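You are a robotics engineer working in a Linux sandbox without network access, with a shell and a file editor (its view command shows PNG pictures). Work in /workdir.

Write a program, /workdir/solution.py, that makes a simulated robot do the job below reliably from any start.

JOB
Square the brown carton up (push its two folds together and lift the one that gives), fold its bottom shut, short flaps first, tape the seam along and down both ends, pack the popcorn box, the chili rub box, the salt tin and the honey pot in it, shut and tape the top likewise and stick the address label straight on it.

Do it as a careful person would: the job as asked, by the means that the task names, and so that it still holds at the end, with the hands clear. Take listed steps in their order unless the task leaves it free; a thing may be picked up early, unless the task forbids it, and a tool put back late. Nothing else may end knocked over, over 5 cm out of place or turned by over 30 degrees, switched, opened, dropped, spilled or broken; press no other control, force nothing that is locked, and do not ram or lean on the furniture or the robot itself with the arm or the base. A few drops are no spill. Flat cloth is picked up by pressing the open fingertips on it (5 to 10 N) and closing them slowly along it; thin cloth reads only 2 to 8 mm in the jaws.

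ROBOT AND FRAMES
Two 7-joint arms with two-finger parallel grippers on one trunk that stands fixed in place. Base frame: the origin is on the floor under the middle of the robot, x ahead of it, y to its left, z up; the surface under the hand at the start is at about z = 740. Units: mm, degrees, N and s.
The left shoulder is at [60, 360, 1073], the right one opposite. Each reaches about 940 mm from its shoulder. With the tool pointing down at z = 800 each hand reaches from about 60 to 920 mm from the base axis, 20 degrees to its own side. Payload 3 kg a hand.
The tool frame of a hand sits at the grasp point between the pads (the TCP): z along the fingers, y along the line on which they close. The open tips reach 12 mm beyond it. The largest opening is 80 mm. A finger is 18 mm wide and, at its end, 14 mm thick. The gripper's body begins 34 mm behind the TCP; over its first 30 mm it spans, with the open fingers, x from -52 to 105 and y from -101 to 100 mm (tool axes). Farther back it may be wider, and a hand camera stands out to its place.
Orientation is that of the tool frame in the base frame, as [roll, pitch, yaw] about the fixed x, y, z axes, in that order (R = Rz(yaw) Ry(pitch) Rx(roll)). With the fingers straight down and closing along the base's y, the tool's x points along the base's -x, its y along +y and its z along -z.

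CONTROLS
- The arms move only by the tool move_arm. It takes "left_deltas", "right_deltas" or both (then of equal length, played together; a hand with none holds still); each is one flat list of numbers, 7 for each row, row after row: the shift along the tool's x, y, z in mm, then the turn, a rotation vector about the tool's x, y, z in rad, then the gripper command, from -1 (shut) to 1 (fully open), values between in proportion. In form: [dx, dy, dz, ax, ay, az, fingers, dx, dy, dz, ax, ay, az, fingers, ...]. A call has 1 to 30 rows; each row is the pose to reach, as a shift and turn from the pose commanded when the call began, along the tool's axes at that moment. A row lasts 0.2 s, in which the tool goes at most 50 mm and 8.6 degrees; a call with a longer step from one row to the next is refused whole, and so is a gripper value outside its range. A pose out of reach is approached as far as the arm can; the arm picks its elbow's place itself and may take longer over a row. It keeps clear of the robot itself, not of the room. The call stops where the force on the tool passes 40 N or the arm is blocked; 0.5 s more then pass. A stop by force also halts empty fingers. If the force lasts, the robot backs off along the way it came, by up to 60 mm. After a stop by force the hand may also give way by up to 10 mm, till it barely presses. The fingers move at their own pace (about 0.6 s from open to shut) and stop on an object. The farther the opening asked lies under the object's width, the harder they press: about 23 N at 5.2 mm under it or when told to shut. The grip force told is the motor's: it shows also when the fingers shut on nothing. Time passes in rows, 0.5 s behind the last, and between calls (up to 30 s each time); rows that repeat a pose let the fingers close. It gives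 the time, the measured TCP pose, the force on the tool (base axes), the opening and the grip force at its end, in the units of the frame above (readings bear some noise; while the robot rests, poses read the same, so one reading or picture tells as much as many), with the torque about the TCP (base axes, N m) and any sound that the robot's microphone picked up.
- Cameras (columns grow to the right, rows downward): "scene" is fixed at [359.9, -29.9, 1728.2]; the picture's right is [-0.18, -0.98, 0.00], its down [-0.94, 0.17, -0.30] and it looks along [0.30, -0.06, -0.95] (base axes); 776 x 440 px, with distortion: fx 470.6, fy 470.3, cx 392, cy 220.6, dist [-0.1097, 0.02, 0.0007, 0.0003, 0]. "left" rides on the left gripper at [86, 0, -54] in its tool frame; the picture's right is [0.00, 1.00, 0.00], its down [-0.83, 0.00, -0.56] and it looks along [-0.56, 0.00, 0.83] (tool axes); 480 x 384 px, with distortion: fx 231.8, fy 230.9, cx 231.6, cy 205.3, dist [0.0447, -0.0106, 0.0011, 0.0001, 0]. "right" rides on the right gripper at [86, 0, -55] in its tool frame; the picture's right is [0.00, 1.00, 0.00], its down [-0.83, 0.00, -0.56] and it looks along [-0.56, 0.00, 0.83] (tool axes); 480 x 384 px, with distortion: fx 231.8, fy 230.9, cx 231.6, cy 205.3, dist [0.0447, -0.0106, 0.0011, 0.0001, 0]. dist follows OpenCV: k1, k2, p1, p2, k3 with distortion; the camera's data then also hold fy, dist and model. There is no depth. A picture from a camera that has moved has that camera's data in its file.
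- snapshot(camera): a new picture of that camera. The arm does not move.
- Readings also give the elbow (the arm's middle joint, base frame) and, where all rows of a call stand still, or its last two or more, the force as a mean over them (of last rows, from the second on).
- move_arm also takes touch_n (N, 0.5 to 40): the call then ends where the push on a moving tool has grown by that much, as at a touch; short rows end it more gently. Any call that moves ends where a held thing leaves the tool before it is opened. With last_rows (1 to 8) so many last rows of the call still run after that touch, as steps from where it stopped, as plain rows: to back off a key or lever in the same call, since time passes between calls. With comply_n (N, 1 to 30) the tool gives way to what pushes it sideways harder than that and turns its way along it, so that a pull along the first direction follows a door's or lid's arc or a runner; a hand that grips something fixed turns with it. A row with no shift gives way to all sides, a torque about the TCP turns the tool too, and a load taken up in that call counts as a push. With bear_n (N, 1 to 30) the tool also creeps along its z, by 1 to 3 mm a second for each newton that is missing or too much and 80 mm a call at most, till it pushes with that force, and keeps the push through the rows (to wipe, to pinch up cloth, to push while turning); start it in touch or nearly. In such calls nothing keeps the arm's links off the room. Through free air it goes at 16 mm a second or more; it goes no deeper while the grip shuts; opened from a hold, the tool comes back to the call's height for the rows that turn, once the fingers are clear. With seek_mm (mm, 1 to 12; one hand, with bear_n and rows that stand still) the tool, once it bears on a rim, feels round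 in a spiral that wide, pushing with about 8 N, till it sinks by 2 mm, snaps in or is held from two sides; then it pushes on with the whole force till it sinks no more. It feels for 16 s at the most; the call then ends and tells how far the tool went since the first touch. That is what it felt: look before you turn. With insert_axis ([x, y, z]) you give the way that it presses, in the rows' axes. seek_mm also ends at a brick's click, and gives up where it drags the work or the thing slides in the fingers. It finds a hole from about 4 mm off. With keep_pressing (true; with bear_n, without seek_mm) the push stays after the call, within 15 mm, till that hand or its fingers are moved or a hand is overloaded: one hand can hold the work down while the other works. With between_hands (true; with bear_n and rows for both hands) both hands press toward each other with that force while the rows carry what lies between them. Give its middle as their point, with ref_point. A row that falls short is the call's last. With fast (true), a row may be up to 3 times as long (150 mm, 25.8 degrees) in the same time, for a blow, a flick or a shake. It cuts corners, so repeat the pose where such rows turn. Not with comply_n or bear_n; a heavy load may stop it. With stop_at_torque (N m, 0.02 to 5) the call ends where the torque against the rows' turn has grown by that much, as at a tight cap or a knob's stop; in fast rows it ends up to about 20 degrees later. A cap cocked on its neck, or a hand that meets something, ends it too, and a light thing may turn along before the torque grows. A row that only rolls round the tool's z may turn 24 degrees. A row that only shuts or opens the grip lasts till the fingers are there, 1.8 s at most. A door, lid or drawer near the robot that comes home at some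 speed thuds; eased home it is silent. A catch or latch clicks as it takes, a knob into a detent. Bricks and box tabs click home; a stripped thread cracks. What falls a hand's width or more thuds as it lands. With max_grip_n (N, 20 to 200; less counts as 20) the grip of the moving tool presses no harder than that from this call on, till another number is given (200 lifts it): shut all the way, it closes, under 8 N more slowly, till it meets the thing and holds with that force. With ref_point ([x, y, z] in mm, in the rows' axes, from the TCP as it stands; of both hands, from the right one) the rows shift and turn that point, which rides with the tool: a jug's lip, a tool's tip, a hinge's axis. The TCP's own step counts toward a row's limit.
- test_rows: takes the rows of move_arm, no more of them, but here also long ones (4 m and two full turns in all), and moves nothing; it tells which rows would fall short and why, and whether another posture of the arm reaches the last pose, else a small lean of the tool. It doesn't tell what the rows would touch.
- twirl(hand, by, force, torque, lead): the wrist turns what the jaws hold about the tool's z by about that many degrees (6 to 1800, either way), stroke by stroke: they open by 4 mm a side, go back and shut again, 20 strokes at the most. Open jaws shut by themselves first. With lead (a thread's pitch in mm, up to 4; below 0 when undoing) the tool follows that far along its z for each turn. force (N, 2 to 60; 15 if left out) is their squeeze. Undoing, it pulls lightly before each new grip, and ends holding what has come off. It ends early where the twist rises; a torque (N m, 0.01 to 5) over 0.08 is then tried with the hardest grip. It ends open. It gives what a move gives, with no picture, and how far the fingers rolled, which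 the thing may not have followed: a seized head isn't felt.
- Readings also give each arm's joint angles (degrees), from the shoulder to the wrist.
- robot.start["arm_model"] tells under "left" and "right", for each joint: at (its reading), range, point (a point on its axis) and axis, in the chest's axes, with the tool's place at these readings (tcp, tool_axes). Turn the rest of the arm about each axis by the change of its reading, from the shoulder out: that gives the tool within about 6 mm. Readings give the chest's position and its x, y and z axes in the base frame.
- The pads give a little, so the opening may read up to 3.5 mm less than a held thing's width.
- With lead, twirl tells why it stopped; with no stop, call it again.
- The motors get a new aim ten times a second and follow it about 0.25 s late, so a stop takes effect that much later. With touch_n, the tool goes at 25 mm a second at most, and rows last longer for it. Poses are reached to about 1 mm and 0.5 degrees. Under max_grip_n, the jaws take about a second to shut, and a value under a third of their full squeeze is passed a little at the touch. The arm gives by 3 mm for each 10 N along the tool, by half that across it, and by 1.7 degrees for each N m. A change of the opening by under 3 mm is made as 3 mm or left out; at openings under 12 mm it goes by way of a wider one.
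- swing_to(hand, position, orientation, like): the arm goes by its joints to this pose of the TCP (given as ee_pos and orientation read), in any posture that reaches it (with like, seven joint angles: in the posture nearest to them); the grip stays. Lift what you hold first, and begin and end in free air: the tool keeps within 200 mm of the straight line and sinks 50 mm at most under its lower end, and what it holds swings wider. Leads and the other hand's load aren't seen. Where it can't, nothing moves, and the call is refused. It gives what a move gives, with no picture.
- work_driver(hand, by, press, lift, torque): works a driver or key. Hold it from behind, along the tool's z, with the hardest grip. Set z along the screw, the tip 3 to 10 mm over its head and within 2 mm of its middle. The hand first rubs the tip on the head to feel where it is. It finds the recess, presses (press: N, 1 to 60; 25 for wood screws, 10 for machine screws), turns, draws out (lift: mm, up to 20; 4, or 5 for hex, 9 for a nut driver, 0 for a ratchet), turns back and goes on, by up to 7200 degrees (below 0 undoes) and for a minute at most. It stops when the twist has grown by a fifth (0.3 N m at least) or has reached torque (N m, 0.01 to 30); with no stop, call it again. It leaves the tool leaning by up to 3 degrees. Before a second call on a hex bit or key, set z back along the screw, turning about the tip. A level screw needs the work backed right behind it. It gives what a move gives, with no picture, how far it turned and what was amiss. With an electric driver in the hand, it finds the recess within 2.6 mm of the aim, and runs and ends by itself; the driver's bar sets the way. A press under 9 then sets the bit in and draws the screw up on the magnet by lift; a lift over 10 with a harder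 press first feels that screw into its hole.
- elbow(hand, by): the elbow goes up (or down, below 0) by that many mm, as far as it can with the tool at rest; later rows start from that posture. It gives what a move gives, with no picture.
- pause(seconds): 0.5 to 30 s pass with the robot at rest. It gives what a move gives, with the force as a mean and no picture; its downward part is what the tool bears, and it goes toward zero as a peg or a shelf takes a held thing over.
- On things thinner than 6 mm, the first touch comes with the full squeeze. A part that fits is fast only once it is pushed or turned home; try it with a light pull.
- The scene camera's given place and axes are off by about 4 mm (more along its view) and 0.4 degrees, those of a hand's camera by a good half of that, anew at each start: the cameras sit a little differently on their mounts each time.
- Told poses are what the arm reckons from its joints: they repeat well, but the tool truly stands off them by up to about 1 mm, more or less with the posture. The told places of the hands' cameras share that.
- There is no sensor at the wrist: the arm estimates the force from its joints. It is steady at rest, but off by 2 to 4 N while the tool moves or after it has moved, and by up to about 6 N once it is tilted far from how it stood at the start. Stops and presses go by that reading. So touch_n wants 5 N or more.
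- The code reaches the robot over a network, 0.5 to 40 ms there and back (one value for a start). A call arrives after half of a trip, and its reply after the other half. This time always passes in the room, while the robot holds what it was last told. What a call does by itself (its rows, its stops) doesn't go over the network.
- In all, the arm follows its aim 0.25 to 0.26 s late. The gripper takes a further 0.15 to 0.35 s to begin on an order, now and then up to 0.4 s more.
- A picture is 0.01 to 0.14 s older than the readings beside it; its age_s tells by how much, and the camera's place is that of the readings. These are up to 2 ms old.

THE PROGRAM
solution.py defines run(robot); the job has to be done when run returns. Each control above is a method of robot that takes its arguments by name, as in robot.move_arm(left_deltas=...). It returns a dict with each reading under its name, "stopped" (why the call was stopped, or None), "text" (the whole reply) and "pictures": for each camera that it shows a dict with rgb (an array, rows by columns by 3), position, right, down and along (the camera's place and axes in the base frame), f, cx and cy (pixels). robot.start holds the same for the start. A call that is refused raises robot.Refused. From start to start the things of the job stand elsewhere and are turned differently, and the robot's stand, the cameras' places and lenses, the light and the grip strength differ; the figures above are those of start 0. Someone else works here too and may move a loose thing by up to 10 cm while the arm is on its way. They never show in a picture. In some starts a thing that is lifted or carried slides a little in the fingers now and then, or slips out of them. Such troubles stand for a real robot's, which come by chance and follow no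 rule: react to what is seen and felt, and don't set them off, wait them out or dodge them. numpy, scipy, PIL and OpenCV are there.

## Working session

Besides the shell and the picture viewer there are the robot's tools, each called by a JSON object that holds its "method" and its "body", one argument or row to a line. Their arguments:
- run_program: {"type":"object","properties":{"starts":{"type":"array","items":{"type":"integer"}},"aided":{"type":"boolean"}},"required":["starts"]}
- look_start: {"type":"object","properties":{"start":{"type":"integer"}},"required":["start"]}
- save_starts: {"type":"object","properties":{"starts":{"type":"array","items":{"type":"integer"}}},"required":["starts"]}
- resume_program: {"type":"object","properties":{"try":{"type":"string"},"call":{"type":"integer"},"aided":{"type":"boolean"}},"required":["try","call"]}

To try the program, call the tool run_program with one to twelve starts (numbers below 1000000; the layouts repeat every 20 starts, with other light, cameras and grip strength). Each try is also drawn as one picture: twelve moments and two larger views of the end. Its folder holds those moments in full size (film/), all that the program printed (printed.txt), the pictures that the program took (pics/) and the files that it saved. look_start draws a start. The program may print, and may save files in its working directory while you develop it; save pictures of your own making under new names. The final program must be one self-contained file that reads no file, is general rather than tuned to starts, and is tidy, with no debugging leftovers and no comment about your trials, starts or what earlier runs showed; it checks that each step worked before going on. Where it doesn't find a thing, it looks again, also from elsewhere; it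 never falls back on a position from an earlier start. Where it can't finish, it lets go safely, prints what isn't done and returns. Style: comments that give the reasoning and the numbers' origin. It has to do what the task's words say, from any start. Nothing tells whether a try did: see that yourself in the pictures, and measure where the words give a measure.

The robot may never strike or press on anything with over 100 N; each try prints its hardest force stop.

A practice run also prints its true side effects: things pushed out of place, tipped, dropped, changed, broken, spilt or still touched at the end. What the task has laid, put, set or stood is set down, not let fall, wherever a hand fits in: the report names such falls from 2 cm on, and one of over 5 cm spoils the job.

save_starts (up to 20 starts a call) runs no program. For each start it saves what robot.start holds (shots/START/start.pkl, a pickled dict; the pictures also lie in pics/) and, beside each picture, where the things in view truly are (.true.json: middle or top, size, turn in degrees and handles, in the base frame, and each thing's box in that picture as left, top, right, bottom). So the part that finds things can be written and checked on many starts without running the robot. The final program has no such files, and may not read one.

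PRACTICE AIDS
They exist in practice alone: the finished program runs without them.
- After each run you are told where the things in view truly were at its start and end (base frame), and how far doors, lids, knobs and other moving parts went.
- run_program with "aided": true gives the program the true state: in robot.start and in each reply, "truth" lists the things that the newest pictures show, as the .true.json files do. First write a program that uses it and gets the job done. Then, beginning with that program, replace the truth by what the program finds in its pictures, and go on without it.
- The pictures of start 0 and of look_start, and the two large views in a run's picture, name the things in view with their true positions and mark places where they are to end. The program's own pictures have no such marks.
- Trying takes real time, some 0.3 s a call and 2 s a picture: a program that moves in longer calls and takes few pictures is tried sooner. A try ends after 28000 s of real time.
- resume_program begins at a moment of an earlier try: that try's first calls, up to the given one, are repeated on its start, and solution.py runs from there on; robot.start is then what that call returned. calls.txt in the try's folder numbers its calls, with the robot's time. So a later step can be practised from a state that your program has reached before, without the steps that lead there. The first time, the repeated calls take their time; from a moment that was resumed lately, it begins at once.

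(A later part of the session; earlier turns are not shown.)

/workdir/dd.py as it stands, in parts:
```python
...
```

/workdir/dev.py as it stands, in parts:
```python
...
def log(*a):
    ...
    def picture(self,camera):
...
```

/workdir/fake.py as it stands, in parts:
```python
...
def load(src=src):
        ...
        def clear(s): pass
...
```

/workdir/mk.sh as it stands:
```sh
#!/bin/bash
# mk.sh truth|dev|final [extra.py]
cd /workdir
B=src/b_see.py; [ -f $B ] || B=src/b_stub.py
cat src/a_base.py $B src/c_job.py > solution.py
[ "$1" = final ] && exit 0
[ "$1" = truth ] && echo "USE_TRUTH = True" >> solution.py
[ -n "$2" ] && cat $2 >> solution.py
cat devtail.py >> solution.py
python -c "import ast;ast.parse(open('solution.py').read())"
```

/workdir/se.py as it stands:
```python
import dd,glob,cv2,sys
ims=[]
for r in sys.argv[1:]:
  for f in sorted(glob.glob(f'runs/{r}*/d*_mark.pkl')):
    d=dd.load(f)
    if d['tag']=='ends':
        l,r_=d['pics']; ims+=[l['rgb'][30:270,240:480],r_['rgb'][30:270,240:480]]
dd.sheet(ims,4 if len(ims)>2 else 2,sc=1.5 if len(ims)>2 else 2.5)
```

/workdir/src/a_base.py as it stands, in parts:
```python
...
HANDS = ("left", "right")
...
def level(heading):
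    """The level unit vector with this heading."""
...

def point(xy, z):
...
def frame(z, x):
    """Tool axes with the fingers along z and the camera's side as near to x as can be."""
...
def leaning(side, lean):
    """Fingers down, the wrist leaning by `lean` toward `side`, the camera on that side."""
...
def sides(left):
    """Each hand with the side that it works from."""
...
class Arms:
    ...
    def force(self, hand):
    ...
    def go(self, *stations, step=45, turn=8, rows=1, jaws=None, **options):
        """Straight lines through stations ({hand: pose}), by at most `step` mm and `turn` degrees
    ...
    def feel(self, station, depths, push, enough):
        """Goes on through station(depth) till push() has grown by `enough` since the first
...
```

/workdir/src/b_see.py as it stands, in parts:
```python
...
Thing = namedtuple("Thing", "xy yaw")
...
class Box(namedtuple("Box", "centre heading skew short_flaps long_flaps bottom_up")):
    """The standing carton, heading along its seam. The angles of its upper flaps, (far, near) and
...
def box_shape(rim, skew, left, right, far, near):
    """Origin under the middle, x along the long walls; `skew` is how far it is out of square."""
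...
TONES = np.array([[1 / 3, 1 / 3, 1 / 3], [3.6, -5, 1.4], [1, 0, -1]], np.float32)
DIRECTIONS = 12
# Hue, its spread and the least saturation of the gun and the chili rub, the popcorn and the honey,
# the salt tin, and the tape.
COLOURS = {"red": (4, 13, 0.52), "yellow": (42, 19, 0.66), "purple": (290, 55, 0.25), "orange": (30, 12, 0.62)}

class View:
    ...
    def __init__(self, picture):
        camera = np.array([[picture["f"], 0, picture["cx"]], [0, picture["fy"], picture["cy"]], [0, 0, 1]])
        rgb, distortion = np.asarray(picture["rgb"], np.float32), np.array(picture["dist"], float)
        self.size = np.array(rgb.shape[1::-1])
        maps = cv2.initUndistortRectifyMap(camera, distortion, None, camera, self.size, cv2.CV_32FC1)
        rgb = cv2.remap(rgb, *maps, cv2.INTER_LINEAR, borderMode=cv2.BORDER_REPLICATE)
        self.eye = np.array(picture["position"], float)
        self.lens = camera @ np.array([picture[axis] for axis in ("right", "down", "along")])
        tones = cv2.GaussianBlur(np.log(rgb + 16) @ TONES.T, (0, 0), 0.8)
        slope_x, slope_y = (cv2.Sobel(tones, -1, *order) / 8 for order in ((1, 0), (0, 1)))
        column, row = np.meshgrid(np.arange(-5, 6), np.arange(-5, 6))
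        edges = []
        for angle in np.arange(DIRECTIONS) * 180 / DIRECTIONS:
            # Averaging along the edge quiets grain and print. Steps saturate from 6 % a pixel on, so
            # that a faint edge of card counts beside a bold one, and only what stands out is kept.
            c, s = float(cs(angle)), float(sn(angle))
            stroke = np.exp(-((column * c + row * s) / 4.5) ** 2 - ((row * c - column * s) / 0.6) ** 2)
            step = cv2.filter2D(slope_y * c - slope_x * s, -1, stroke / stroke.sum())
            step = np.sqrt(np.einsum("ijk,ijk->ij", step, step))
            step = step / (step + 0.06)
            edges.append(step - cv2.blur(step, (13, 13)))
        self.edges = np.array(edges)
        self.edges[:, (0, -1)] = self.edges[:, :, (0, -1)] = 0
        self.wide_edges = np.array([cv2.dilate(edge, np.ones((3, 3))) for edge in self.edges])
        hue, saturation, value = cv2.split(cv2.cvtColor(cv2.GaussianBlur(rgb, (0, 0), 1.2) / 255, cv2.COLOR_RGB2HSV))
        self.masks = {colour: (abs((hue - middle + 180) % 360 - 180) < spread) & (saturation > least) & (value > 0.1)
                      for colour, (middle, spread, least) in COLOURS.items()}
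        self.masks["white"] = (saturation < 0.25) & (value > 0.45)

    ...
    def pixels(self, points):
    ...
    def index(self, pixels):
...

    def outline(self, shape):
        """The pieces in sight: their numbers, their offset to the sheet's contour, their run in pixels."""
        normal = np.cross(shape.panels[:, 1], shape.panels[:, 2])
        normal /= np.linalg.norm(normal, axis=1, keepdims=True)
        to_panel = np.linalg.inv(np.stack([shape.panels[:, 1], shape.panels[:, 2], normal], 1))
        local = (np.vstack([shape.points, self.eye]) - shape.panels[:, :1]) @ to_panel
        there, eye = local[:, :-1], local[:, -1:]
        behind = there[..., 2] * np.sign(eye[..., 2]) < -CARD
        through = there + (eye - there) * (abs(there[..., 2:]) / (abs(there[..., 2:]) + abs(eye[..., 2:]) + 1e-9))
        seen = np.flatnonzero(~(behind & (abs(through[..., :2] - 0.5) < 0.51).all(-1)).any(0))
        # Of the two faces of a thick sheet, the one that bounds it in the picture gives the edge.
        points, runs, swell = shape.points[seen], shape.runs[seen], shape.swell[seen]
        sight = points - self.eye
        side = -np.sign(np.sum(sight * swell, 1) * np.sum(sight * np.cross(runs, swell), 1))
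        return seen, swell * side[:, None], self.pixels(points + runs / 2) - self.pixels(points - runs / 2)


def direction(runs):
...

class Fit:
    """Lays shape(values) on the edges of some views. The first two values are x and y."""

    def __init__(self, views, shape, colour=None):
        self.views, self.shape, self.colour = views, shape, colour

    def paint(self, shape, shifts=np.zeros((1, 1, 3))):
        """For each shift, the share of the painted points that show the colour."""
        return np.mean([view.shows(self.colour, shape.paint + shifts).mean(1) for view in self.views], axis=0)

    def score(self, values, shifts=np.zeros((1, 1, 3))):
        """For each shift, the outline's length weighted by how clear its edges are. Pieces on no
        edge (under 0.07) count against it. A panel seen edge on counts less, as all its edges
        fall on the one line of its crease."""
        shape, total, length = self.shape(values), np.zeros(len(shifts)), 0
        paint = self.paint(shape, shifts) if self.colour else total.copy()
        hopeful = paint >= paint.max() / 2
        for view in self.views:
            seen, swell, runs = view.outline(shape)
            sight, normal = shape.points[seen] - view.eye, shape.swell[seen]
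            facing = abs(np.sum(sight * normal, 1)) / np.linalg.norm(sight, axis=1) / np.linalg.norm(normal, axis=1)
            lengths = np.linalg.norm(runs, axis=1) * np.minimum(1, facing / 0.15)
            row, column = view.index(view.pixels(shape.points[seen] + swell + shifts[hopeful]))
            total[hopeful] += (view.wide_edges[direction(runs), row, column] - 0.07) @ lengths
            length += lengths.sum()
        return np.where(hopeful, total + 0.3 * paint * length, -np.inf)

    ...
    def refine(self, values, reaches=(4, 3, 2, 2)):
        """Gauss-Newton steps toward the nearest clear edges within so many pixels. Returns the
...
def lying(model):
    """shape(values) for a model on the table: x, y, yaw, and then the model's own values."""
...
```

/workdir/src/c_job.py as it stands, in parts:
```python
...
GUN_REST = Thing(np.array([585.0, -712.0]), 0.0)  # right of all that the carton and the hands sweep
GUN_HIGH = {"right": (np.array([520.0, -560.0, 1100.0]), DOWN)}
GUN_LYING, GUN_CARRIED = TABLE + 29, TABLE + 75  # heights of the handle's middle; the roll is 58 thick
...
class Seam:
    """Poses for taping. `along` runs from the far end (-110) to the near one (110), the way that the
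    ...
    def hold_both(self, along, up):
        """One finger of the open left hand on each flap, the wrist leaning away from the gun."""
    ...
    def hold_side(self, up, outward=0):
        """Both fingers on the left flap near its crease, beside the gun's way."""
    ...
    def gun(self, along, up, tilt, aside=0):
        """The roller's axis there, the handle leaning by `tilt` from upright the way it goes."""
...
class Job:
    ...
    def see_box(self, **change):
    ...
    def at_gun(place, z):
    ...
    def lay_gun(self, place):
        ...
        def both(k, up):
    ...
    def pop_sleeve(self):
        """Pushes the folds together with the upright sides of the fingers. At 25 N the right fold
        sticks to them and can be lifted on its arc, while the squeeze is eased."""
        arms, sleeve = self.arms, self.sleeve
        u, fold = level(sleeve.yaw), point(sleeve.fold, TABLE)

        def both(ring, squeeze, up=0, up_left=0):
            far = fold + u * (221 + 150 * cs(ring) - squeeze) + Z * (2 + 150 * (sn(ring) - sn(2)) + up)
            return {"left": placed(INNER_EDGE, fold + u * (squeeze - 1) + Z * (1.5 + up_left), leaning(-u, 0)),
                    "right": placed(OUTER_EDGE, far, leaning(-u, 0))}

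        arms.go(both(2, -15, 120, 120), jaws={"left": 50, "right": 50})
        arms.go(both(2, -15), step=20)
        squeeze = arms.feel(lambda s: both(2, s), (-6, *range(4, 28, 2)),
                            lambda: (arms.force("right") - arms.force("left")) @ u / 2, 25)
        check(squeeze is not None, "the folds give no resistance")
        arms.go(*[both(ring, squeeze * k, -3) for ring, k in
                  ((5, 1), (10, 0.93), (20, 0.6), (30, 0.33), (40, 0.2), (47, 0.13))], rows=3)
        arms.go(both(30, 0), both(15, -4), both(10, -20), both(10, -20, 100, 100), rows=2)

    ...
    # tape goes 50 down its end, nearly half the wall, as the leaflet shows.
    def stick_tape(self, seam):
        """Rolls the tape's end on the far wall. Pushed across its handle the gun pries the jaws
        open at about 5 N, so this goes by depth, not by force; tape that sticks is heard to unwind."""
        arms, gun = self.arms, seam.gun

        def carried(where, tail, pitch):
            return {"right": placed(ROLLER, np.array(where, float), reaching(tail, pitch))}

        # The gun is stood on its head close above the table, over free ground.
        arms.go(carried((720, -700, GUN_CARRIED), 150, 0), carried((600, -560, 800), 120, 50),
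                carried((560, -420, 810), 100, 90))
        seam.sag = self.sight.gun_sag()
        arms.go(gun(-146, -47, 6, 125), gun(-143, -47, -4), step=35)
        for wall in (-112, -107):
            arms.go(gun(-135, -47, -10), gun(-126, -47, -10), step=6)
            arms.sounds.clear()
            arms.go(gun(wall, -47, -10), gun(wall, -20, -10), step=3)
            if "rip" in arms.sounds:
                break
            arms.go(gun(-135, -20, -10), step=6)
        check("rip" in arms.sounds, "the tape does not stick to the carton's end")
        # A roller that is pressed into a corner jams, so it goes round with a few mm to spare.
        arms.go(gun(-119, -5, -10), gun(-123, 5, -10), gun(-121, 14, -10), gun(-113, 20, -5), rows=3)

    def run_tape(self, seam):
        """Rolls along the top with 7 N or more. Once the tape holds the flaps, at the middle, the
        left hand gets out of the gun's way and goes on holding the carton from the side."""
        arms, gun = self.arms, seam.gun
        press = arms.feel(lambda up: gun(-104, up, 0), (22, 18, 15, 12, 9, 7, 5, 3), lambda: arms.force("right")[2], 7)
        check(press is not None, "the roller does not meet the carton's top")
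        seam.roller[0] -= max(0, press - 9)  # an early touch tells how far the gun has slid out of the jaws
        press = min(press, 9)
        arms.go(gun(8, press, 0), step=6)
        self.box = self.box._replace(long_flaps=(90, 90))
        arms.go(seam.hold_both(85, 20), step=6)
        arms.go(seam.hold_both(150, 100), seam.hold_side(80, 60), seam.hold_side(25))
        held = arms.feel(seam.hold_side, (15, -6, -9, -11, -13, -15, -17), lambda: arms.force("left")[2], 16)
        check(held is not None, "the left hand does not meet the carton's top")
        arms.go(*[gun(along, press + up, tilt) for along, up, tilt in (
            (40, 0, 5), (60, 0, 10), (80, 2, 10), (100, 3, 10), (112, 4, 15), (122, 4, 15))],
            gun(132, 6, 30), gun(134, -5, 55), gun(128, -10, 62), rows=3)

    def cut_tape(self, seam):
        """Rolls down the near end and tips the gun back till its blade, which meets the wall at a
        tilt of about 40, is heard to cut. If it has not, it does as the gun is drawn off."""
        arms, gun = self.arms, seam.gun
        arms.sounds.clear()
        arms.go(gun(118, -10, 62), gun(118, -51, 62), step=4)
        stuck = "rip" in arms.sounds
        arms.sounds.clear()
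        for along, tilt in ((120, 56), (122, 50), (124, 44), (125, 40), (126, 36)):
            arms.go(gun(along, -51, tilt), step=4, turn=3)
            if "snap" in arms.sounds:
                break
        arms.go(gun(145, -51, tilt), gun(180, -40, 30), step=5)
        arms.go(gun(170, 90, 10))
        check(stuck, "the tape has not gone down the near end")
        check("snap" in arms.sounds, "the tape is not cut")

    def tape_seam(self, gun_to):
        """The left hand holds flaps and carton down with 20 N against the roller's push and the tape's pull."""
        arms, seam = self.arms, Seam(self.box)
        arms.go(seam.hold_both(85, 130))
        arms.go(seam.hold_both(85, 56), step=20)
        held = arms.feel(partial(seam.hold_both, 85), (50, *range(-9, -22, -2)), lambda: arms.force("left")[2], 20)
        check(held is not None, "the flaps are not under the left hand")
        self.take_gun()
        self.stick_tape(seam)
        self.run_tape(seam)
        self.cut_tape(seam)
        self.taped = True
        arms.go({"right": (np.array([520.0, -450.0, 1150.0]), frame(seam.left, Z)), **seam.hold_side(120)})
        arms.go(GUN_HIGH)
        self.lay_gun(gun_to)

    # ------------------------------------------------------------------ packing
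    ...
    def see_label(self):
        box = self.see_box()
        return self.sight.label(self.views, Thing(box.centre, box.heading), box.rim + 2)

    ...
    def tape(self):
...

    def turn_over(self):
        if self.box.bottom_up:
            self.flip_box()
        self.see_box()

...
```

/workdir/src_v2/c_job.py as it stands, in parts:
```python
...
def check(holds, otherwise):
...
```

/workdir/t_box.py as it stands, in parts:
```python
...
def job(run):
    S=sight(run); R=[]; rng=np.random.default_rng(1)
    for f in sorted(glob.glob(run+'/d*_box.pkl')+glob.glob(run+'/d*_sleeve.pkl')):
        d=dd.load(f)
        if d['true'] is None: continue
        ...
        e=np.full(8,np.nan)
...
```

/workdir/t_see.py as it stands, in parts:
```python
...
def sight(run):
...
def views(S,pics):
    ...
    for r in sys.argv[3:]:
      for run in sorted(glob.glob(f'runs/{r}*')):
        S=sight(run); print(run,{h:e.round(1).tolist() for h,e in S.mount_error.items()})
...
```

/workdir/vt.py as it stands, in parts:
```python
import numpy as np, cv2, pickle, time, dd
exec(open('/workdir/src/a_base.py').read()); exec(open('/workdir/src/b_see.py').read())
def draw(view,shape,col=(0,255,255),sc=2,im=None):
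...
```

View /workdir/runs/071_start64/film/05_265s.png

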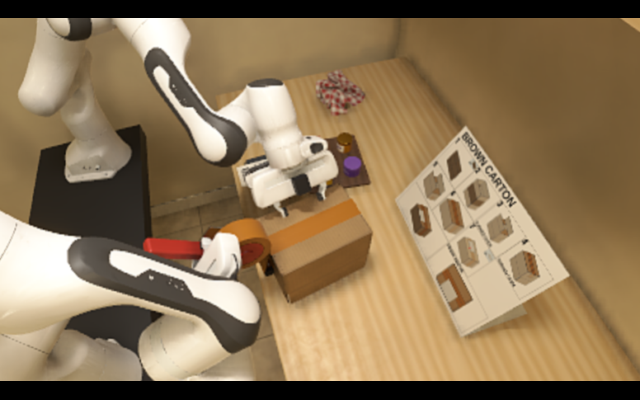

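```bash
cd /workdir; rm -rf src_v4; cp -r src src_v4
python - <<'E'
import re
p='src/c_job.py'; s=open(p).read()
a=s.index('        for wall in (-112, -107):'); b=s.index("        # A roller that is pressed into a corner jams")
s=s[:a]+'''        for up in (-47, -35, -23):
            arms.go(gun(-133, up, -10), step=8)
            arms.go(gun(-105, up, -10))
            arms.go(gun(-105, up + 12, -10), step=4)
'''+s[b:]
s=s.replace("arms.go(gun(-119, -5, -10), gun(-123, 5, -10)","arms.go(gun(-119, -8, -10), gun(-123, 5, -10)")
s=s.replace("gun(132, 6, 30), gun(134, -5, 55), gun(128, -10, 62), rows=3)","gun(132, 6, 30), gun(134, -5, 55), gun(128, -10, 80), rows=3)")
a=s.index('        arms.sounds.clear()\n        arms.go(gun(118, -10, 62)'); b=s.index("    def tape_seam(")
s=s[:a]+'''        arms.go(gun(116, -10, 80), gun(116, -47, 80), step=4)
        arms.sounds.clear()
        arms.go(gun(122, -47, 50), step=4, turn=6)
        for along, tilt in ((122, 42), (121, 38), (120, 34), (120, 30), (120, 26)):
            arms.go(gun(along, -47, tilt), step=4, turn=3)
            if "snap" in arms.sounds:
                break
        arms.go(gun(145, -47, tilt), gun(180, -40, 30), step=5)
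        arms.go(gun(170, 90, 10))
        check("snap" in arms.sounds, "the tape is not cut")

'''+s[b:]
s=s.replace('''        arms.go(both(2, -15), step=20)
''','''        arms.go(both(2, -15, 16, 16), step=20)
        arms.go(both(2, -15), step=4)
''')
open(p,'w').write(s)
E
cat > x7.py <<'E'
TRACE=('stick_tape','cut_tape','run_tape')
def ends(job,tag='ends'):
    a=job.arms; s=Seam(job.box)
    with suppress(OutOfReach):
        a.go({h:(s.top+e*d+v*70+80*Z,leaning(v,12)) for h,e,d,v in(("left",s.run,215,s.left),("right",-s.run,200,-s.left))})
    dev.SAVE('mark',[job.sight.picture(h) for h in HANDS],tag=tag,box=tuple(job.box))
def experiment(robot):
    job=Job(robot); job.box=Box(np.array([603.1,-216.2]),10.,0.,(90,90),(90,90),True)
    a=job.arms; a.opening['right']=0; seam=Seam(job.box)
    a.aim['left']=seam.hold_both(85,-15)['left']; a.aim.update(job.at_gun(Thing(np.array([585.1,-714.3]),-1.),GUN_CARRIED))
    job.stick_tape(seam); job.run_tape(seam); job.cut_tape(seam)
    a.go({"right": (np.array([520.0, -450.0, 1150.0]), frame(seam.left, Z)), **seam.hold_side(120)}); a.go(GUN_HIGH); job.lay_gun(GUN_REST)
    job.see_box(); ends(job)
E
./mk.sh dev x7.py; sed -i 's/\[30:270,240:480\]/[60:340,160:480]/g; s/sc=1.5 if len(ims)>2 else 2.5/sc=1.2 if len(ims)>2 else 2.2/' se.py
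```

```text
(no output)
```

{"method": "resume_program", "body": {
  "try": "071_start64",
  "call": 109,
  "aided": true
}}

```text
start 64: the program ran to its end; ended at 306 s after 46 calls; force stops 0; side effects: none; picture: runs/076_start64/film.png
truly, at the start (base frame, mm): brown carton middle [614.0, -172.0, 742.0], turned -104.0 degrees; popcorn box middle [706.0, 43.0, 771.0], turned -97.0 degrees; brown carton inside top [568.0, -160.0, 818.0], turned -104.0 degrees; chili rub box middle [718.0, 148.0, 768.0], turned -97.0 degrees; salt tin middle [801.0, 34.0, 772.0], turned -97.0 degrees; honey pot middle [813.0, 134.0, 775.0], turned -97.0 degrees; address label middle [523.0, 71.0, 815.0], turned -88.0 degrees; label feeder middle [548.0, 71.0, 777.0], turned -88.0 degrees; brown carton back bottom flap middle [488.0, -294.0, 751.0], turned to 0.0 degrees (shut 90.0, open 0.0); brown carton front bottom flap middle [525.0, -149.0, 742.0], turned to 0.0 degrees (shut 90.0, open 0.0); brown carton left bottom flap middle [538.0, -116.0, 748.0], turned to 0.0 degrees (shut 90.0, open 0.0); gift board middle [760.0, 90.0, 746.0], turned -97.0 degrees; brown carton back wall middle [576.0, -317.0, 751.0], turned to 178.0 degrees (shut 90.0, open 0.0); brown carton left wall middle [622.0, -138.0, 748.0], turned to 2.0 degrees (shut 90.0, open 0.0); brown carton right wall middle [568.0, -351.0, 744.0], turned to 2.0 degrees (shut 90.0, open 0.0); brown carton back top flap middle [665.0, -340.0, 751.0], turned to 0.0 degrees (shut 90.0, open 0.0)
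truly, at the end (base frame, mm): brown carton middle [591.0, -138.0, 869.0], turned -170.0 degrees; popcorn box middle [706.0, 43.0, 771.0], turned -97.0 degrees; brown carton inside top [605.0, -214.0, 916.0], turned -170.0 degrees; chili rub box middle [718.0, 148.0, 768.0], turned -97.0 degrees; salt tin middle [801.0, 34.0, 772.0], turned -97.0 degrees; honey pot middle [813.0, 134.0, 775.0], turned -97.0 degrees; address label middle [523.0, 71.0, 815.0], turned -88.0 degrees; brown carton left bottom flap middle [676.0, -200.0, 916.0], turned to 92.7 degrees (shut 90.0, open 0.0); brown carton right bottom flap middle [531.0, -228.0, 917.0], turned to 92.3 degrees (shut 90.0, open 0.0); brown carton left wall middle [714.0, -194.0, 869.0], turned to 89.0 degrees (shut 90.0, open 0.0); brown carton right wall middle [493.0, -234.0, 869.0], turned to 89.0 degrees (shut 90.0, open 0.0); brown carton back bottom flap middle [609.0, -252.0, 922.0], turned to 90.0 degrees (shut 90.0, open 0.0); brown carton front bottom flap middle [598.0, -176.0, 922.0], turned to 90.5 degrees (shut 90.0, open 0.0); brown carton back wall middle [616.0, -290.0, 869.0], turned to 91.0 degrees (shut 90.0, open 0.0); carton leaflet middle [974.0, -317.0, 873.0], turned -92.0 degrees; brown carton left top flap middle [714.0, -194.0, 782.0], turned to 0.0 degrees (shut 90.0, open 0.0)
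truly, parts that move: brown carton back bottom flap turns from 90 (shut) to 0 (open) degrees: 0 at the start, -0.1 to 90.3 on the way, 90 at the end; brown carton front bottom flap turns from 90 (shut) to 0 (open) degrees: 0 at the start, 0 to 90.5 on the way, 90.5 at the end; brown carton left bottom flap turns from 90 (shut) to 0 (open) degrees: 0 at the start, 0 to 147.6 on the way, 92.7 at the end; brown carton back wall turns from 90 (shut) to 0 (open) degrees: 178 at the start, 45 to 178 on the way, 91 at the end; brown carton left wall turns from 90 (shut) to 0 (open) degrees: 2 at the start, 2 to 135 on the way, 89 at the end; brown carton right wall turns from 90 (shut) to 0 (open) degrees: 2 at the start, 2 to 135 on the way, 89 at the end; brown carton back top flap turns from 90 (shut) to 0 (open) degrees: 0 at the start, 0 to 1.5 on the way, 0.8 at the end; brown carton front top flap turns from 90 (shut) to 0 (open) degrees: 0 at the start, 0 to 1.7 on the way, 1.7 at the end
```

```bash
cd /workdir; cut -c1-150 runs/076*/log.txt; python se.py 076
```

```text
    . [1] stick_tape:1042 L (-0.8,0.4,22) R (-2,-3.1,-2.3) 78.2 22.1 
   sag 10.75
    . [3] stick_tape:1045 L (-0.5,0.7,22.6) R (-2.2,-1.1,-2.5) 78.2 22.1 
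    . [4] stick_tape:1047 L (-0.2,0.7,22.2) R (-2,-2.2,-2.4) 78.2 22.1 
    . [5] stick_tape:1048 L (0.1,1.3,20.7) R (0.7,-1.9,-0.3) 78.4 23.5 rip
    . [6] stick_tape:1049 L (-0.2,0.8,21.1) R (0.8,-0.5,-1.4) 78.4 23.5 
    . [7] stick_tape:1047 L (-0.5,0.8,21.1) R (-2.3,-2.8,-2.9) 78.4 22.1 
    . [8] stick_tape:1048 L (0,1.9,20.9) R (2.6,-0.8,-3.2) 78.4 23.5 rip
    . [9] stick_tape:1049 L (-0.9,1.2,21.6) R (0.3,-1.3,-4.3) 78.4 23.5 
    . [10] stick_tape:1047 L (-0.8,1,21.3) R (-2.4,-0.8,-1.8) 78.4 22.1 
    . [11] stick_tape:1048 L (-0.4,2.5,22.1) R (0.2,-1.1,-2.6) 78.6 23.5 rip
    . [12] stick_tape:1049 L (-0.9,2.2,22.5) R (0.4,-0.7,-3.5) 78.6 23.5 
    . [13] stick_tape:1051 L (-0.5,2.3,22.3) R (-2.2,-1.5,-1.7) 78.6 22.1 
    . [14] run_tape:1057 L (-0.8,1.9,22.5) R (-1.9,-1,-0.9) 78.6 22.1 
    . [15] run_tape:1057 L (-0.7,1.5,22.1) R (-2.5,-0.7,-0.8) 78.6 22.1 
    . [16] run_tape:1057 L (-1.1,2.1,22.7) R (-1.9,-0.5,6.6) 78.6 22.1 rip
   feel run_tape 15 (0.1,7.5)
    . [17] run_tape:1061 L (-0.1,1.8,21.2) R (-2.2,-1.9,5.6) 78.6 22.1 rip, rip, rip
    . [18] run_tape:1063 L (0.5,0.6,-0.9) R (-2.6,-1.6,6.1) 80.0 22.1 
    . [19] run_tape:1064 L (0.4,1.4,0) R (-3.2,-1.4,6.3) 80.0 22.1 
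    . [20] run_tape:1065 L (1.1,0.1,-1.3) R (-2.8,-1.8,5.3) 80.0 22.1 
    . [21] run_tape:1065 L (-0.2,2.5,7.6) R (-2.9,-1.5,5.5) 80.0 22.1 
    . [22] run_tape:1065 L (-1.4,3,12.6) R (-2.3,-1.8,6) 80.0 22.1 
    . [23] run_tape:1065 L (-3,3.1,15.9) R (-2.2,-2,5.8) 80.0 22.1 
   feel run_tape -11 (8.9,13.9,17.2)
    . [24] run_tape:1067 L (-2.2,1.4,15.9) R (-2.6,-3,-1) 80.0 22.1 rip, rip
    . [25] cut_tape:1075 L (2,2.1,15.2) R (-8.3,-2.8,-0.8) 80.0 23.8 rip, rip
    . [26] cut_tape:1077 L (1.5,1.6,15.8) R (-3.2,-2,-3.6) 80.0 23.8 
    . [27] cut_tape:1079 L (1.6,1.7,16) R (-3.4,-0.8,-1.1) 80.0 23.8 
    . [28] cut_tape:1079 L (1.6,1.6,16.2) R (-2.6,-1.1,-1.7) 80.0 23.8 
    . [29] cut_tape:1079 L (1.3,1.9,16.4) R (-2.2,-2.1,-2.4) 80.0 23.8 
    . [30] cut_tape:1079 L (1.6,1.4,16.2) R (-3,-2.7,-1.7) 80.0 23.8 
    . [31] cut_tape:1079 L (1.6,1.5,16.2) R (-4.7,-2,1.6) 80.0 23.8 
    . [32] cut_tape:1082 L (2,1.9,15.9) R (-1.3,-1.5,-2) 80.0 23.8 
    . [33] cut_tape:1083 L (1.7,0.7,15.8) R (-1.9,-0.9,-0.6) 80.0 22.1 snap
   mount left (2.2,-4.2,-2.1)
   mount right (0.8,0.8,-2.3)
[43] d2 box  ((605.2,-215.2),10.6,-1.2,(90,90),(90,90),True) ERR (2.2,-1.4,0.6,-0.2,-2.7,-2.3,-0.5,0) s[0.74]
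      q (35,24,2,65,9,84,-54) (-26,-3,22,100,13,84,-96) aimerr ['(0,0.2,-0.7)', '(-0.7,0,0.3)']
real 266 cpu 2
```

View /workdir/v/m1.png

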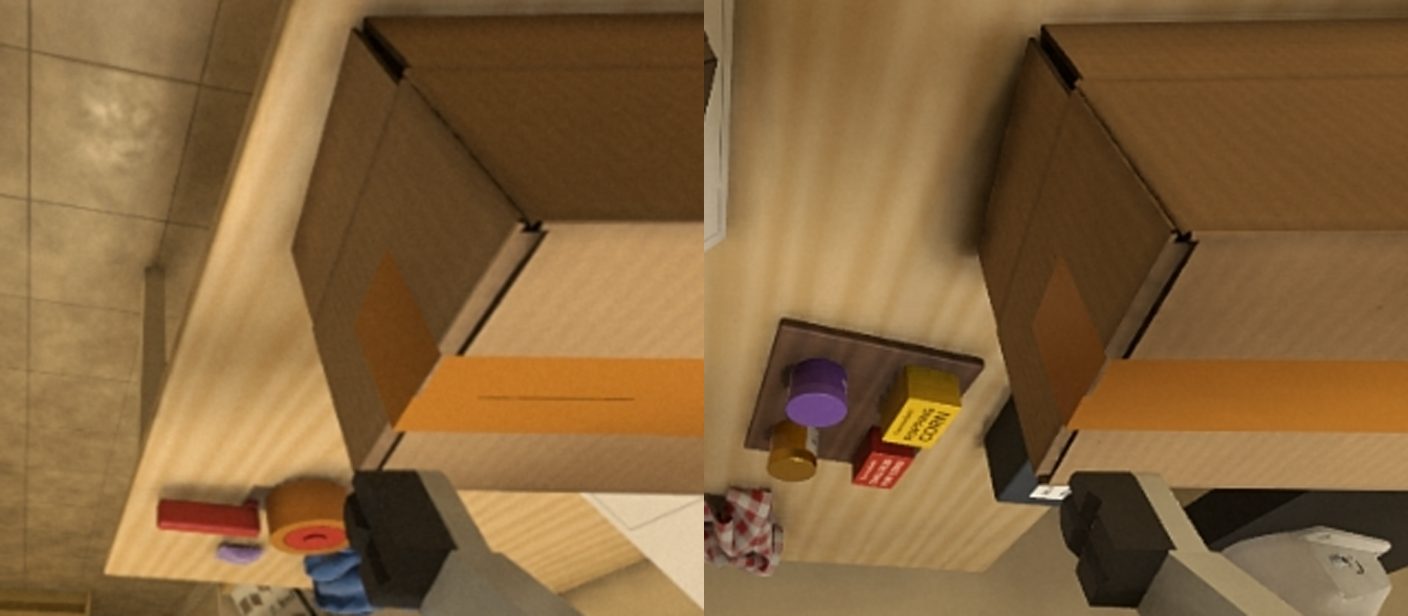

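```bash
cd /workdir; export OMP_NUM_THREADS=1; cat > t_tape2.py <<'E'
from t_see import *
np.set_printoptions(linewidth=200,precision=2,suppress=True)
for r in sys.argv[1:]:
 for run in sorted(glob.glob(f'runs/{r}*')):
  S=sight(run)
  for f in sorted(glob.glob(run+'/d*_mark.pkl')):
    d=dd.load(f)
    if d['tag']!='ends': continue
    b=Box(*d['box']) if 'box' in d else Box(np.array([602.9,-213.8]),10.4,0,(90,90),(90,90),True)
    top=point(b.centre,b.rim+2); left=level(b.heading+90)
    for v,end in zip(views(S,d['pics']),(-level(b.heading),level(b.heading))):
        L=np.log(cv2.GaussianBlur(v.rgb,(0,0),0.8)+16)
        for nm,P in(('leg',top+110*end-np.outer(np.arange(5,70,5),Z)),('top',top+np.outer(np.arange(0,110,10),end))):
            for ch in(1,2):
                g=lambda P:(L[...,0]-L[...,ch])[v.index(v.pixels(P))]
                print(f[5:25],nm,ch,g(P)-(g(P+48*left)+g(P-48*left))/2)
E
python t_tape2.py 072 076
```

```text
072_start64/d003_mar leg 1 [ 0.1  -0.01  0.01  0.    0.   -0.   -0.   -0.   -0.   -0.01  0.01  0.01  0.02]
072_start64/d003_mar leg 2 [ 0.29 -0.01  0.03 -0.    0.   -0.03 -0.02  0.   -0.01 -0.02 -0.    0.02  0.01]
072_start64/d003_mar top 1 [0.22 0.22 0.21 0.22 0.2  0.21 0.2  0.2  0.24 0.22 0.22]
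072_start64/d003_mar top 2 [0.79 0.77 0.78 0.77 0.75 0.75 0.71 0.71 0.79 0.78 0.77]
072_start64/d003_mar leg 1 [ 0.17  0.04  0.03  0.01 -0.01 -0.01 -0.   -0.01 -0.    0.04  0.07  0.1   0.09]
072_start64/d003_mar leg 2 [ 0.5   0.11  0.04  0.01 -0.01  0.02  0.   -0.02  0.01  0.07  0.15  0.2   0.2 ]
072_start64/d003_mar top 1 [0.21 0.21 0.21 0.21 0.22 0.22 0.22 0.22 0.21 0.22 0.2 ]
072_start64/d003_mar top 2 [0.69 0.7  0.69 0.68 0.69 0.72 0.7  0.7  0.69 0.73 0.67]
076_start64/d003_mar leg 1 [0.1  0.18 0.17 0.15 0.16 0.14 0.15 0.15 0.14 0.14 0.15 0.15 0.13]
076_start64/d003_mar leg 2 [0.29 0.55 0.52 0.44 0.44 0.43 0.41 0.41 0.4  0.37 0.43 0.4  0.37]
076_start64/d003_mar top 1 [-0.14  0.24  0.31  0.31  0.33  0.22  0.22  0.22  0.22  0.21  0.21]
076_start64/d003_mar top 2 [-0.35  0.69  1.02  1.02  1.13  0.82  0.83  0.82  0.8   0.75  0.75]
076_start64/d003_mar leg 1 [0.12 0.2  0.16 0.16 0.13 0.13 0.12 0.1  0.09 0.08 0.08 0.09 0.06]
076_start64/d003_mar leg 2 [0.27 0.46 0.35 0.32 0.28 0.26 0.26 0.21 0.17 0.13 0.14 0.12 0.09]
076_start64/d003_mar top 1 [0.32 0.32 0.32 0.21 0.19 0.2  0.2  0.19 0.19 0.2  0.2 ]
076_start64/d003_mar top 2 [1.01 1.   1.01 0.73 0.67 0.66 0.66 0.65 0.66 0.65 0.65]
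```

```bash
cd /workdir; export OMP_NUM_THREADS=1; python - <<'E'
p='src/c_job.py'; s=open(p).read()
a=s.index('    def stick_tape('); b=s.index('        arms, gun = self.arms, seam.gun',a)
s=s[:a]+'''    def stick_tape(self, seam):
        """The tape sticks from about 4.5 N on. Across the gun's handle that is all that a weak grip
        bears before the jaws are pried open; they resist a quick push more. So the far leg is laid
        in three short strokes, each begun with such a push. Tape that sticks is heard to unwind."""
'''+s[b:]
s=s.replace('''        for up in (-47, -35, -23):
''','''        arms.sounds.clear()
        for up in (-47, -35, -23):
''')
s=s.replace('''            arms.go(gun(-105, up + 12, -10), step=4)
''','''            arms.go(gun(-105, up + 12, -10), step=4)
        check("rip" in arms.sounds, "the tape does not stick to the carton's end")
''') if 'does not stick' not in s else s
s=s.replace("gun(134, -5, 55), gun(128, -10, 80), rows=3)","gun(134, -5, 55), gun(131, -10, 88), rows=3)")
a=s.index('    def cut_tape('); b=s.index("    def tape_seam(")
s=s[:a]+'''    def cut_tape(self, seam):
        """Rolls down the near end, with the handle level so that the push goes straight through it.
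        Then the gun is tipped back till its blade, which meets the wall at a tilt of about 40, is
        heard to cut. If it has not, the tape parts as the gun is drawn off."""
        arms, gun = self.arms, seam.gun
        wall = arms.feel(lambda along: gun(along, -10, 88), (128, *range(123, 108, -1)),
                         lambda: arms.force("right") @ seam.run, 8)
        check(wall is not None, "the roller does not meet the carton's near end")
        arms.go(gun(wall, -47, 88), step=4)
        arms.sounds.clear()
        arms.go(gun(wall + 3, -47, 50), step=4, turn=6)
        for along, tilt in ((2, 42), (0, 38), (-2, 34), (-4, 30), (-6, 26)):
            arms.go(gun(wall + along, -47, tilt), step=4, turn=3)
            if "snap" in arms.sounds:
                break
        arms.go(gun(145, -47, tilt), gun(180, -40, 30), step=5)
        arms.go(gun(170, 90, 10))
        check("snap" in arms.sounds, "the tape is not cut")

    def see_tape(self):
        """Whether tape runs along the seam and, as seen from beyond each end, 35 or more down it."""
        arms, seam = self.arms, Seam(self.see_box())
        along = seam.top + np.outer(np.arange(-100, 101, 10), seam.run)
        on_top = any(view.shows_tape(along, seam.left) for view in self.views)
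        above, ends = dict(arms.aim), dict(sides(seam.run))
        arms.go({hand: (seam.top + 200 * ends[hand] + 70 * side + 80 * Z, leaning(side, 12))
                 for hand, side in sides(seam.left)})
        legs = [self.sight.view(hand).shows_tape(seam.top + 110 * end - np.outer(range(15, 36, 5), Z), seam.left)
                for hand, end in ends.items()]
        arms.go(above)
        return on_top and all(legs)

'''+s[b:]
a=s.index("        box = self.see_box()\n        seam = point("); b=s.index("    def turn_over(")
s=s[:a]+'''        self.taped = self.see_tape()
        check(self.taped, "the tape does not run along the seam and down both ends")

'''+s[b:]
open(p,'w').write(s)
p='src/b_see.py'; s=open(p).read()
s=s.replace('''# Hue, its spread and the least saturation of the gun and the chili rub, the popcorn and the honey,
# the salt tin, and the tape.
COLOURS = {"red": (4, 13, 0.52), "yellow": (42, 19, 0.66), "purple": (290, 55, 0.25), "orange": (30, 12, 0.62)}''','''# Hue, its spread and the least saturation of the gun and the chili rub, the popcorn and the honey,
# and the salt tin.
COLOURS = {"red": (4, 13, 0.52), "yellow": (42, 19, 0.66), "purple": (290, 55, 0.25)}''')
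s=s.replace('''        tones = cv2.GaussianBlur(np.log(rgb + 16) @ TONES.T, (0, 0), 0.8)
''','''        logs = cv2.GaussianBlur(np.log(rgb + 16), (0, 0), 0.8)
        tones, self.redness = logs @ TONES.T, logs[..., 0] - logs[..., 1]
''')
s=s.replace('''    def outline(self, shape):''','''    def shows_tape(self, points, across):
        """The tape is 48 wide and, in light or shade, 10 to 20 % redder than the card beside it."""
        here, left, right = (self.redness[self.index(self.pixels(points + across * aside))] for aside in (0, 48, -48))
        return np.mean(here - (left + right) / 2 > 0.05) > 0.75

    def outline(self, shape):''')
open(p,'w').write(s)
E
grep -n "does not stick" -B8 -A3 src/c_job.py
cat > t_flap.py <<'E'
# cached views: flap scores under variants
from t_see import *
import itertools
def overlap(view,shape):
    seen,swell,runs=view.outline(shape); px=view.pixels(shape.points[seen]+swell); L=np.linalg.norm(runs,axis=1)+1e-9; u=runs/L[:,None]
    d=px[None]-px[:,None]; along=np.einsum('ijk,ik->ij',d,u); perp=abs(d[...,0]*u[:,None,1]-d[...,1]*u[:,None,0]); half=abs(u@runs.T)/2
    cov=np.clip(np.minimum(along+half,L[:,None]/2)-np.maximum(along-half,-L[:,None]/2),0,None)/L[:,None]
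    return seen,swell,runs,px,L,(cov*np.clip(1.5-perp/2,0,1)).sum(1)
R=[]
for r in sys.argv[1:]:
 for run in sorted(glob.glob(f'runs/{r}*')):
  S=sight(run); last=None
  for f in sorted(glob.glob(run+'/d*_box.pkl')):
    d=dd.load(f)
    if d['true'] is None: continue
    t=Box(*d['true']); key=tuple(np.round(np.array(t.long_flaps)/10))+(t.bottom_up,round(t.heading/10),min(t.short_flaps)>45)
    if key==last or min(t.long_flaps)>80: continue
    last=key; V=views(S,d['pics']); base=np.array([*t.centre,t.heading,t.skew,*t.long_flaps,*t.short_flaps])
    fit=Fit(V,lying(lambda *a: box_shape(t.rim,*a))); base[:4]=fit.refine(base)[0][:4]
    for k in(4,5):
        out=np.zeros((3,37))
        for i,a in enumerate(range(-90,91,5)):
            v=base.copy(); v[k]=a; sh=fit.shape(v); out[1,i]=fit.score(v)[0]
            for view in V:
                seen,swell,runs,px,L,n=overlap(view,sh); e=view.wide_edges[(direction(runs),*view.index(px))]-0.07
                out[0,i]+=e@L; out[2,i]+=e@(L/np.maximum(n,1))
        R.append((f,k,base[k],out))
pickle.dump(R,open('v/flap.pkl','wb')); print(len(R))
E
time python t_flap.py 065 071
```

```text
416-                carried((560, -420, 810), 100, 90))
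417-        seam.sag = self.sight.gun_sag()
418-        arms.go(gun(-146, -47, 6, 125), gun(-143, -47, -4), step=35)
419-        arms.sounds.clear()
420-        for up in (-47, -35, -23):
421-            arms.go(gun(-133, up, -10), step=8)
422-            arms.go(gun(-105, up, -10))
423-            arms.go(gun(-105, up + 12, -10), step=4)
424:        check("rip" in arms.sounds, "the tape does not stick to the carton's end")
425-        # A roller that is pressed into a corner jams, so it goes round with a few mm to spare.
426-        arms.go(gun(-119, -8, -10), gun(-123, 5, -10), gun(-121, 14, -10), gun(-113, 20, -5), rows=3)
427-
384
real	1m52.481s
user	1m52.751s
sys	0m0.961s
```

```bash
cd /workdir; cat > t_flap2.py <<'E'
import pickle,numpy as np
R=pickle.load(open('v/flap.pkl','rb')); A=np.arange(-90,91,5)
for lo,hi in((-90,-50),(-20,20),(30,46),(46,60)):
    S=[r for r in R if lo<r[2]<hi]
    for m,nm in enumerate(('plain','facing','unique')):
        M=np.array([r[3][m][abs(A-r[2])<6].max()-r[3][m][abs(A-r[2])>14].max() for r in S])
        print((lo,hi),len(S),nm,'margin pct 0,5,25,50',np.percentile(M,(0,5,25,50)).round(),'wrong',(M<0).sum(),'peak err',np.percentile([A[abs(A-r[2])<14][r[3][m][abs(A-r[2])<14].argmax()]-r[2] for r in S],(0,5,95,100)).round())
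E
python t_flap2.py
```

```text
(-90, -50) 82 plain margin pct 0,5,25,50 [39. 44. 56. 70.] wrong 0 peak err [-4. -3.  3.  3.]
(-90, -50) 82 facing margin pct 0,5,25,50 [38. 44. 56. 70.] wrong 0 peak err [-4. -3.  3.  3.]
(-90, -50) 82 unique margin pct 0,5,25,50 [35. 43. 54. 70.] wrong 0 peak err [-4. -3.  3.  3.]
(-20, 20) 236 plain margin pct 0,5,25,50 [21. 48. 65. 78.] wrong 0 peak err [-5. -2.  1.  3.]
(-20, 20) 236 facing margin pct 0,5,25,50 [21. 48. 65. 76.] wrong 0 peak err [-5. -2.  1.  3.]
(-20, 20) 236 unique margin pct 0,5,25,50 [18. 44. 61. 72.] wrong 0 peak err [-5. -2.  0.  3.]
(30, 46) 30 plain margin pct 0,5,25,50 [-9. -5. 11. 26.] wrong 3 peak err [-2. -2. -1. -0.]
(30, 46) 30 facing margin pct 0,5,25,50 [-11.  -6.   6.  14.] wrong 4 peak err [-11. -11.  -1.   4.]
(30, 46) 30 unique margin pct 0,5,25,50 [22. 29. 39. 45.] wrong 0 peak err [-2. -2. -1. -0.]
(46, 60) 36 plain margin pct 0,5,25,50 [13. 15. 19. 24.] wrong 0 peak err [-3. -3.  2.  2.]
(46, 60) 36 facing margin pct 0,5,25,50 [12. 13. 17. 23.] wrong 0 peak err [-3. -3.  2.  2.]
(46, 60) 36 unique margin pct 0,5,25,50 [28. 29. 36. 41.] wrong 0 peak err [-3. -3. -1.  2.]
```

```bash
cd /workdir; export OMP_NUM_THREADS=1; python - <<'E'
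p='src/b_see.py'; s=open(p).read()
s=s.replace('''class Fit:
''','''def shared_lengths(pixels, runs):
    """The pieces' lengths in the picture. Those within a pixel or two of one line, like the edges
    of a flap that is seen edge on, share its length."""
    lengths = np.linalg.norm(runs, axis=1, keepdims=True) + 1e-9
    along = runs / lengths
    ahead, aside = (axis @ pixels.T - np.sum(axis * pixels, 1, keepdims=True)
                    for axis in (along, along[:, ::-1] * (-1, 1)))
    half = abs(along @ runs.T) / 2
    overlap = np.maximum(np.minimum(ahead + half, lengths / 2) - np.maximum(ahead - half, -lengths / 2), 0)
    return lengths[:, 0] / np.maximum(1, np.sum(overlap / lengths * np.clip(1.5 - abs(aside) / 2, 0, 1), 1))


class Fit:
''')
a=s.index('        """For each shift, the outline'); b=s.index("        shape, total, length =")
s=s[:a]+'''        """For each shift, the outline's length weighted by how clear its edges are. Pieces on no
        edge (under 0.07) count against it."""
'''+s[b:]
a=s.index("            sight, normal = shape.points[seen] - view.eye"); b=s.index("            row, column = view.index(view.pixels(shape.points[seen] + swell + shifts")
s=s[:a]+'''            lengths = shared_lengths(view.pixels(shape.points[seen] + swell), runs)
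'''+s[b:]
open(p,'w').write(s)
E
cat t_good.py; (time python t_box.py 0 071 065) 2>&1 | tail -30
```

```text
from t_see import *
from multiprocessing import Pool
def job(run):
    S=sight(run); out=[]; prev=None
    for f in sorted(glob.glob(run+'/d*.pkl')):
        d=dd.load(f); k=d['kind']; tag=f[5:22]
        if k=='hand' and d['name']=='red tape gun' and 20<d['width']<24 and d['name'] in d['T']:
            S.arms.p=d['pics'][0]; t=d['T'][d['name']]['tilt']%90; out.append(('sag',tag,S.gun_sag()-t,t))
        if k in('gun','label') and d['true'] is not None:
            o,V=one(S,d); out.append((k,tag,None if o is None else flat(o)-flat(d['true']),S.support,S.paint))
        if k!='good' or d['true'] is None: continue
        V=views(S,d['pics']); name=d['args'][0]; e=Thing(*(d['args'][1] or (np.array([755.,85]),0))[:2]); tr=d['true']; z=d['pics'][0]['tool']['left'][0][2]; t0=time.time()
        if d.get('last'):
            e=Lying(e.xy,e.yaw,BOARD,GOODS[name]); out.append(('last',tag,S.still_there(V,e),np.linalg.norm(e.xy-tr[0]),S.support,S.paint)); continue
        if z>950: o=S.good(V,name,Thing(np.array([755.,60]),0),200); prev=V
        else: o=S.good(prev+V,name,e,24)
        out.append(('far' if z>950 else 'near',tag,name,None if o is None else np.r_[o.xy-tr[0],(o.yaw-tr[1]+90)%180-90 if o.good.form=='box' else 0,o.floor-752,o.good.height-GOODS[name].height],S.merit,time.time()-t0))
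    return out
if __name__=='__main__':
    R=sum(Pool(2).map(job,sorted(r for a in sys.argv[1:] for r in glob.glob(f'runs/{a}*'))),[]); pickle.dump(R,open('v/t_good.pkl','wb'))
    e=np.array([r[2] for r in R if r[0]=='sag']); print('sag',len(e),e.mean().round(2),e.std().round(2),[fmt(r[1:]) for r in R if r[0]=='sag' and abs(r[2]-e.mean())>1.5])
    for k in('gun','label'):
        L=[r for r in R if r[0]==k]; print(k,len(L),'min',np.min([r[3:] for r in L],0).round(2),[fmt(r[1:]) for r in L if r[2] is None or abs(r[2]).max()>3])
    L=[r for r in R if r[0]=='last']; print('last',len(L),np.min([r[4:] for r in L if r[3]<6],0).round(2),[fmt(r[1:]) for r in L if not r[2] or r[3]>6])
    for k in('far','near'):
        L=[r for r in R if r[0]==k]; G=np.array([r[3] for r in L if r[3] is not None]); print(k,len(L),'rms',np.sqrt((G**2).mean(0)).round(1),'merit pct',np.percentile([r[4] for r in L],[2,10,50]).round(2),'t',np.mean([r[5] for r in L]).round(1))
        for r in L:
            if r[3] is None or abs(r[3]).max()>3.2: print('   ',r[1],r[2],fmt(r[3]),round(r[4],2))
/workdir/t_box.py:20: RuntimeWarning: Mean of empty slice
  E=np.array([r[1] for r in R if r[4]==k]); print(k,len(E),'rms',fmt(np.sqrt(np.nanmean(np.clip(E,-8,8)**2,0))[:8 if k=='box' else 4]),'t',np.mean([r[3] for r in R]).round(1),'min sup',min(r[2] for r in R if r[4]==k).round(2))
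runs/071_start72/d006_sleeve.pkl (0,4.9,0.1,-0,nan,nan,nan,nan) 0.78
runs/065_start48/d021_box.pkl (0.7,-3.1,-0.4,-0.2,-1.5,-1.9,-86.3,-86.4) 0.69
runs/065_start48/d024_box.pkl (2,-3.1,0.4,-0.7,-67.2,-5.9,-114.8,-85.6) 0.69
runs/065_start50/d006_sleeve.pkl (-1.6,4.3,-0.1,-0.5,nan,nan,nan,nan) 0.77
box 308 rms (1,1.4,0.4,0.4,1.9,2.7,1.3,1.2) t 1.4 min sup 0.65
sleeve 80 rms (1.5,1.7,0.4,0.6) t 1.4 min sup 0.69

real	9m15.716s
user	8m56.441s
sys	0m20.505s
```

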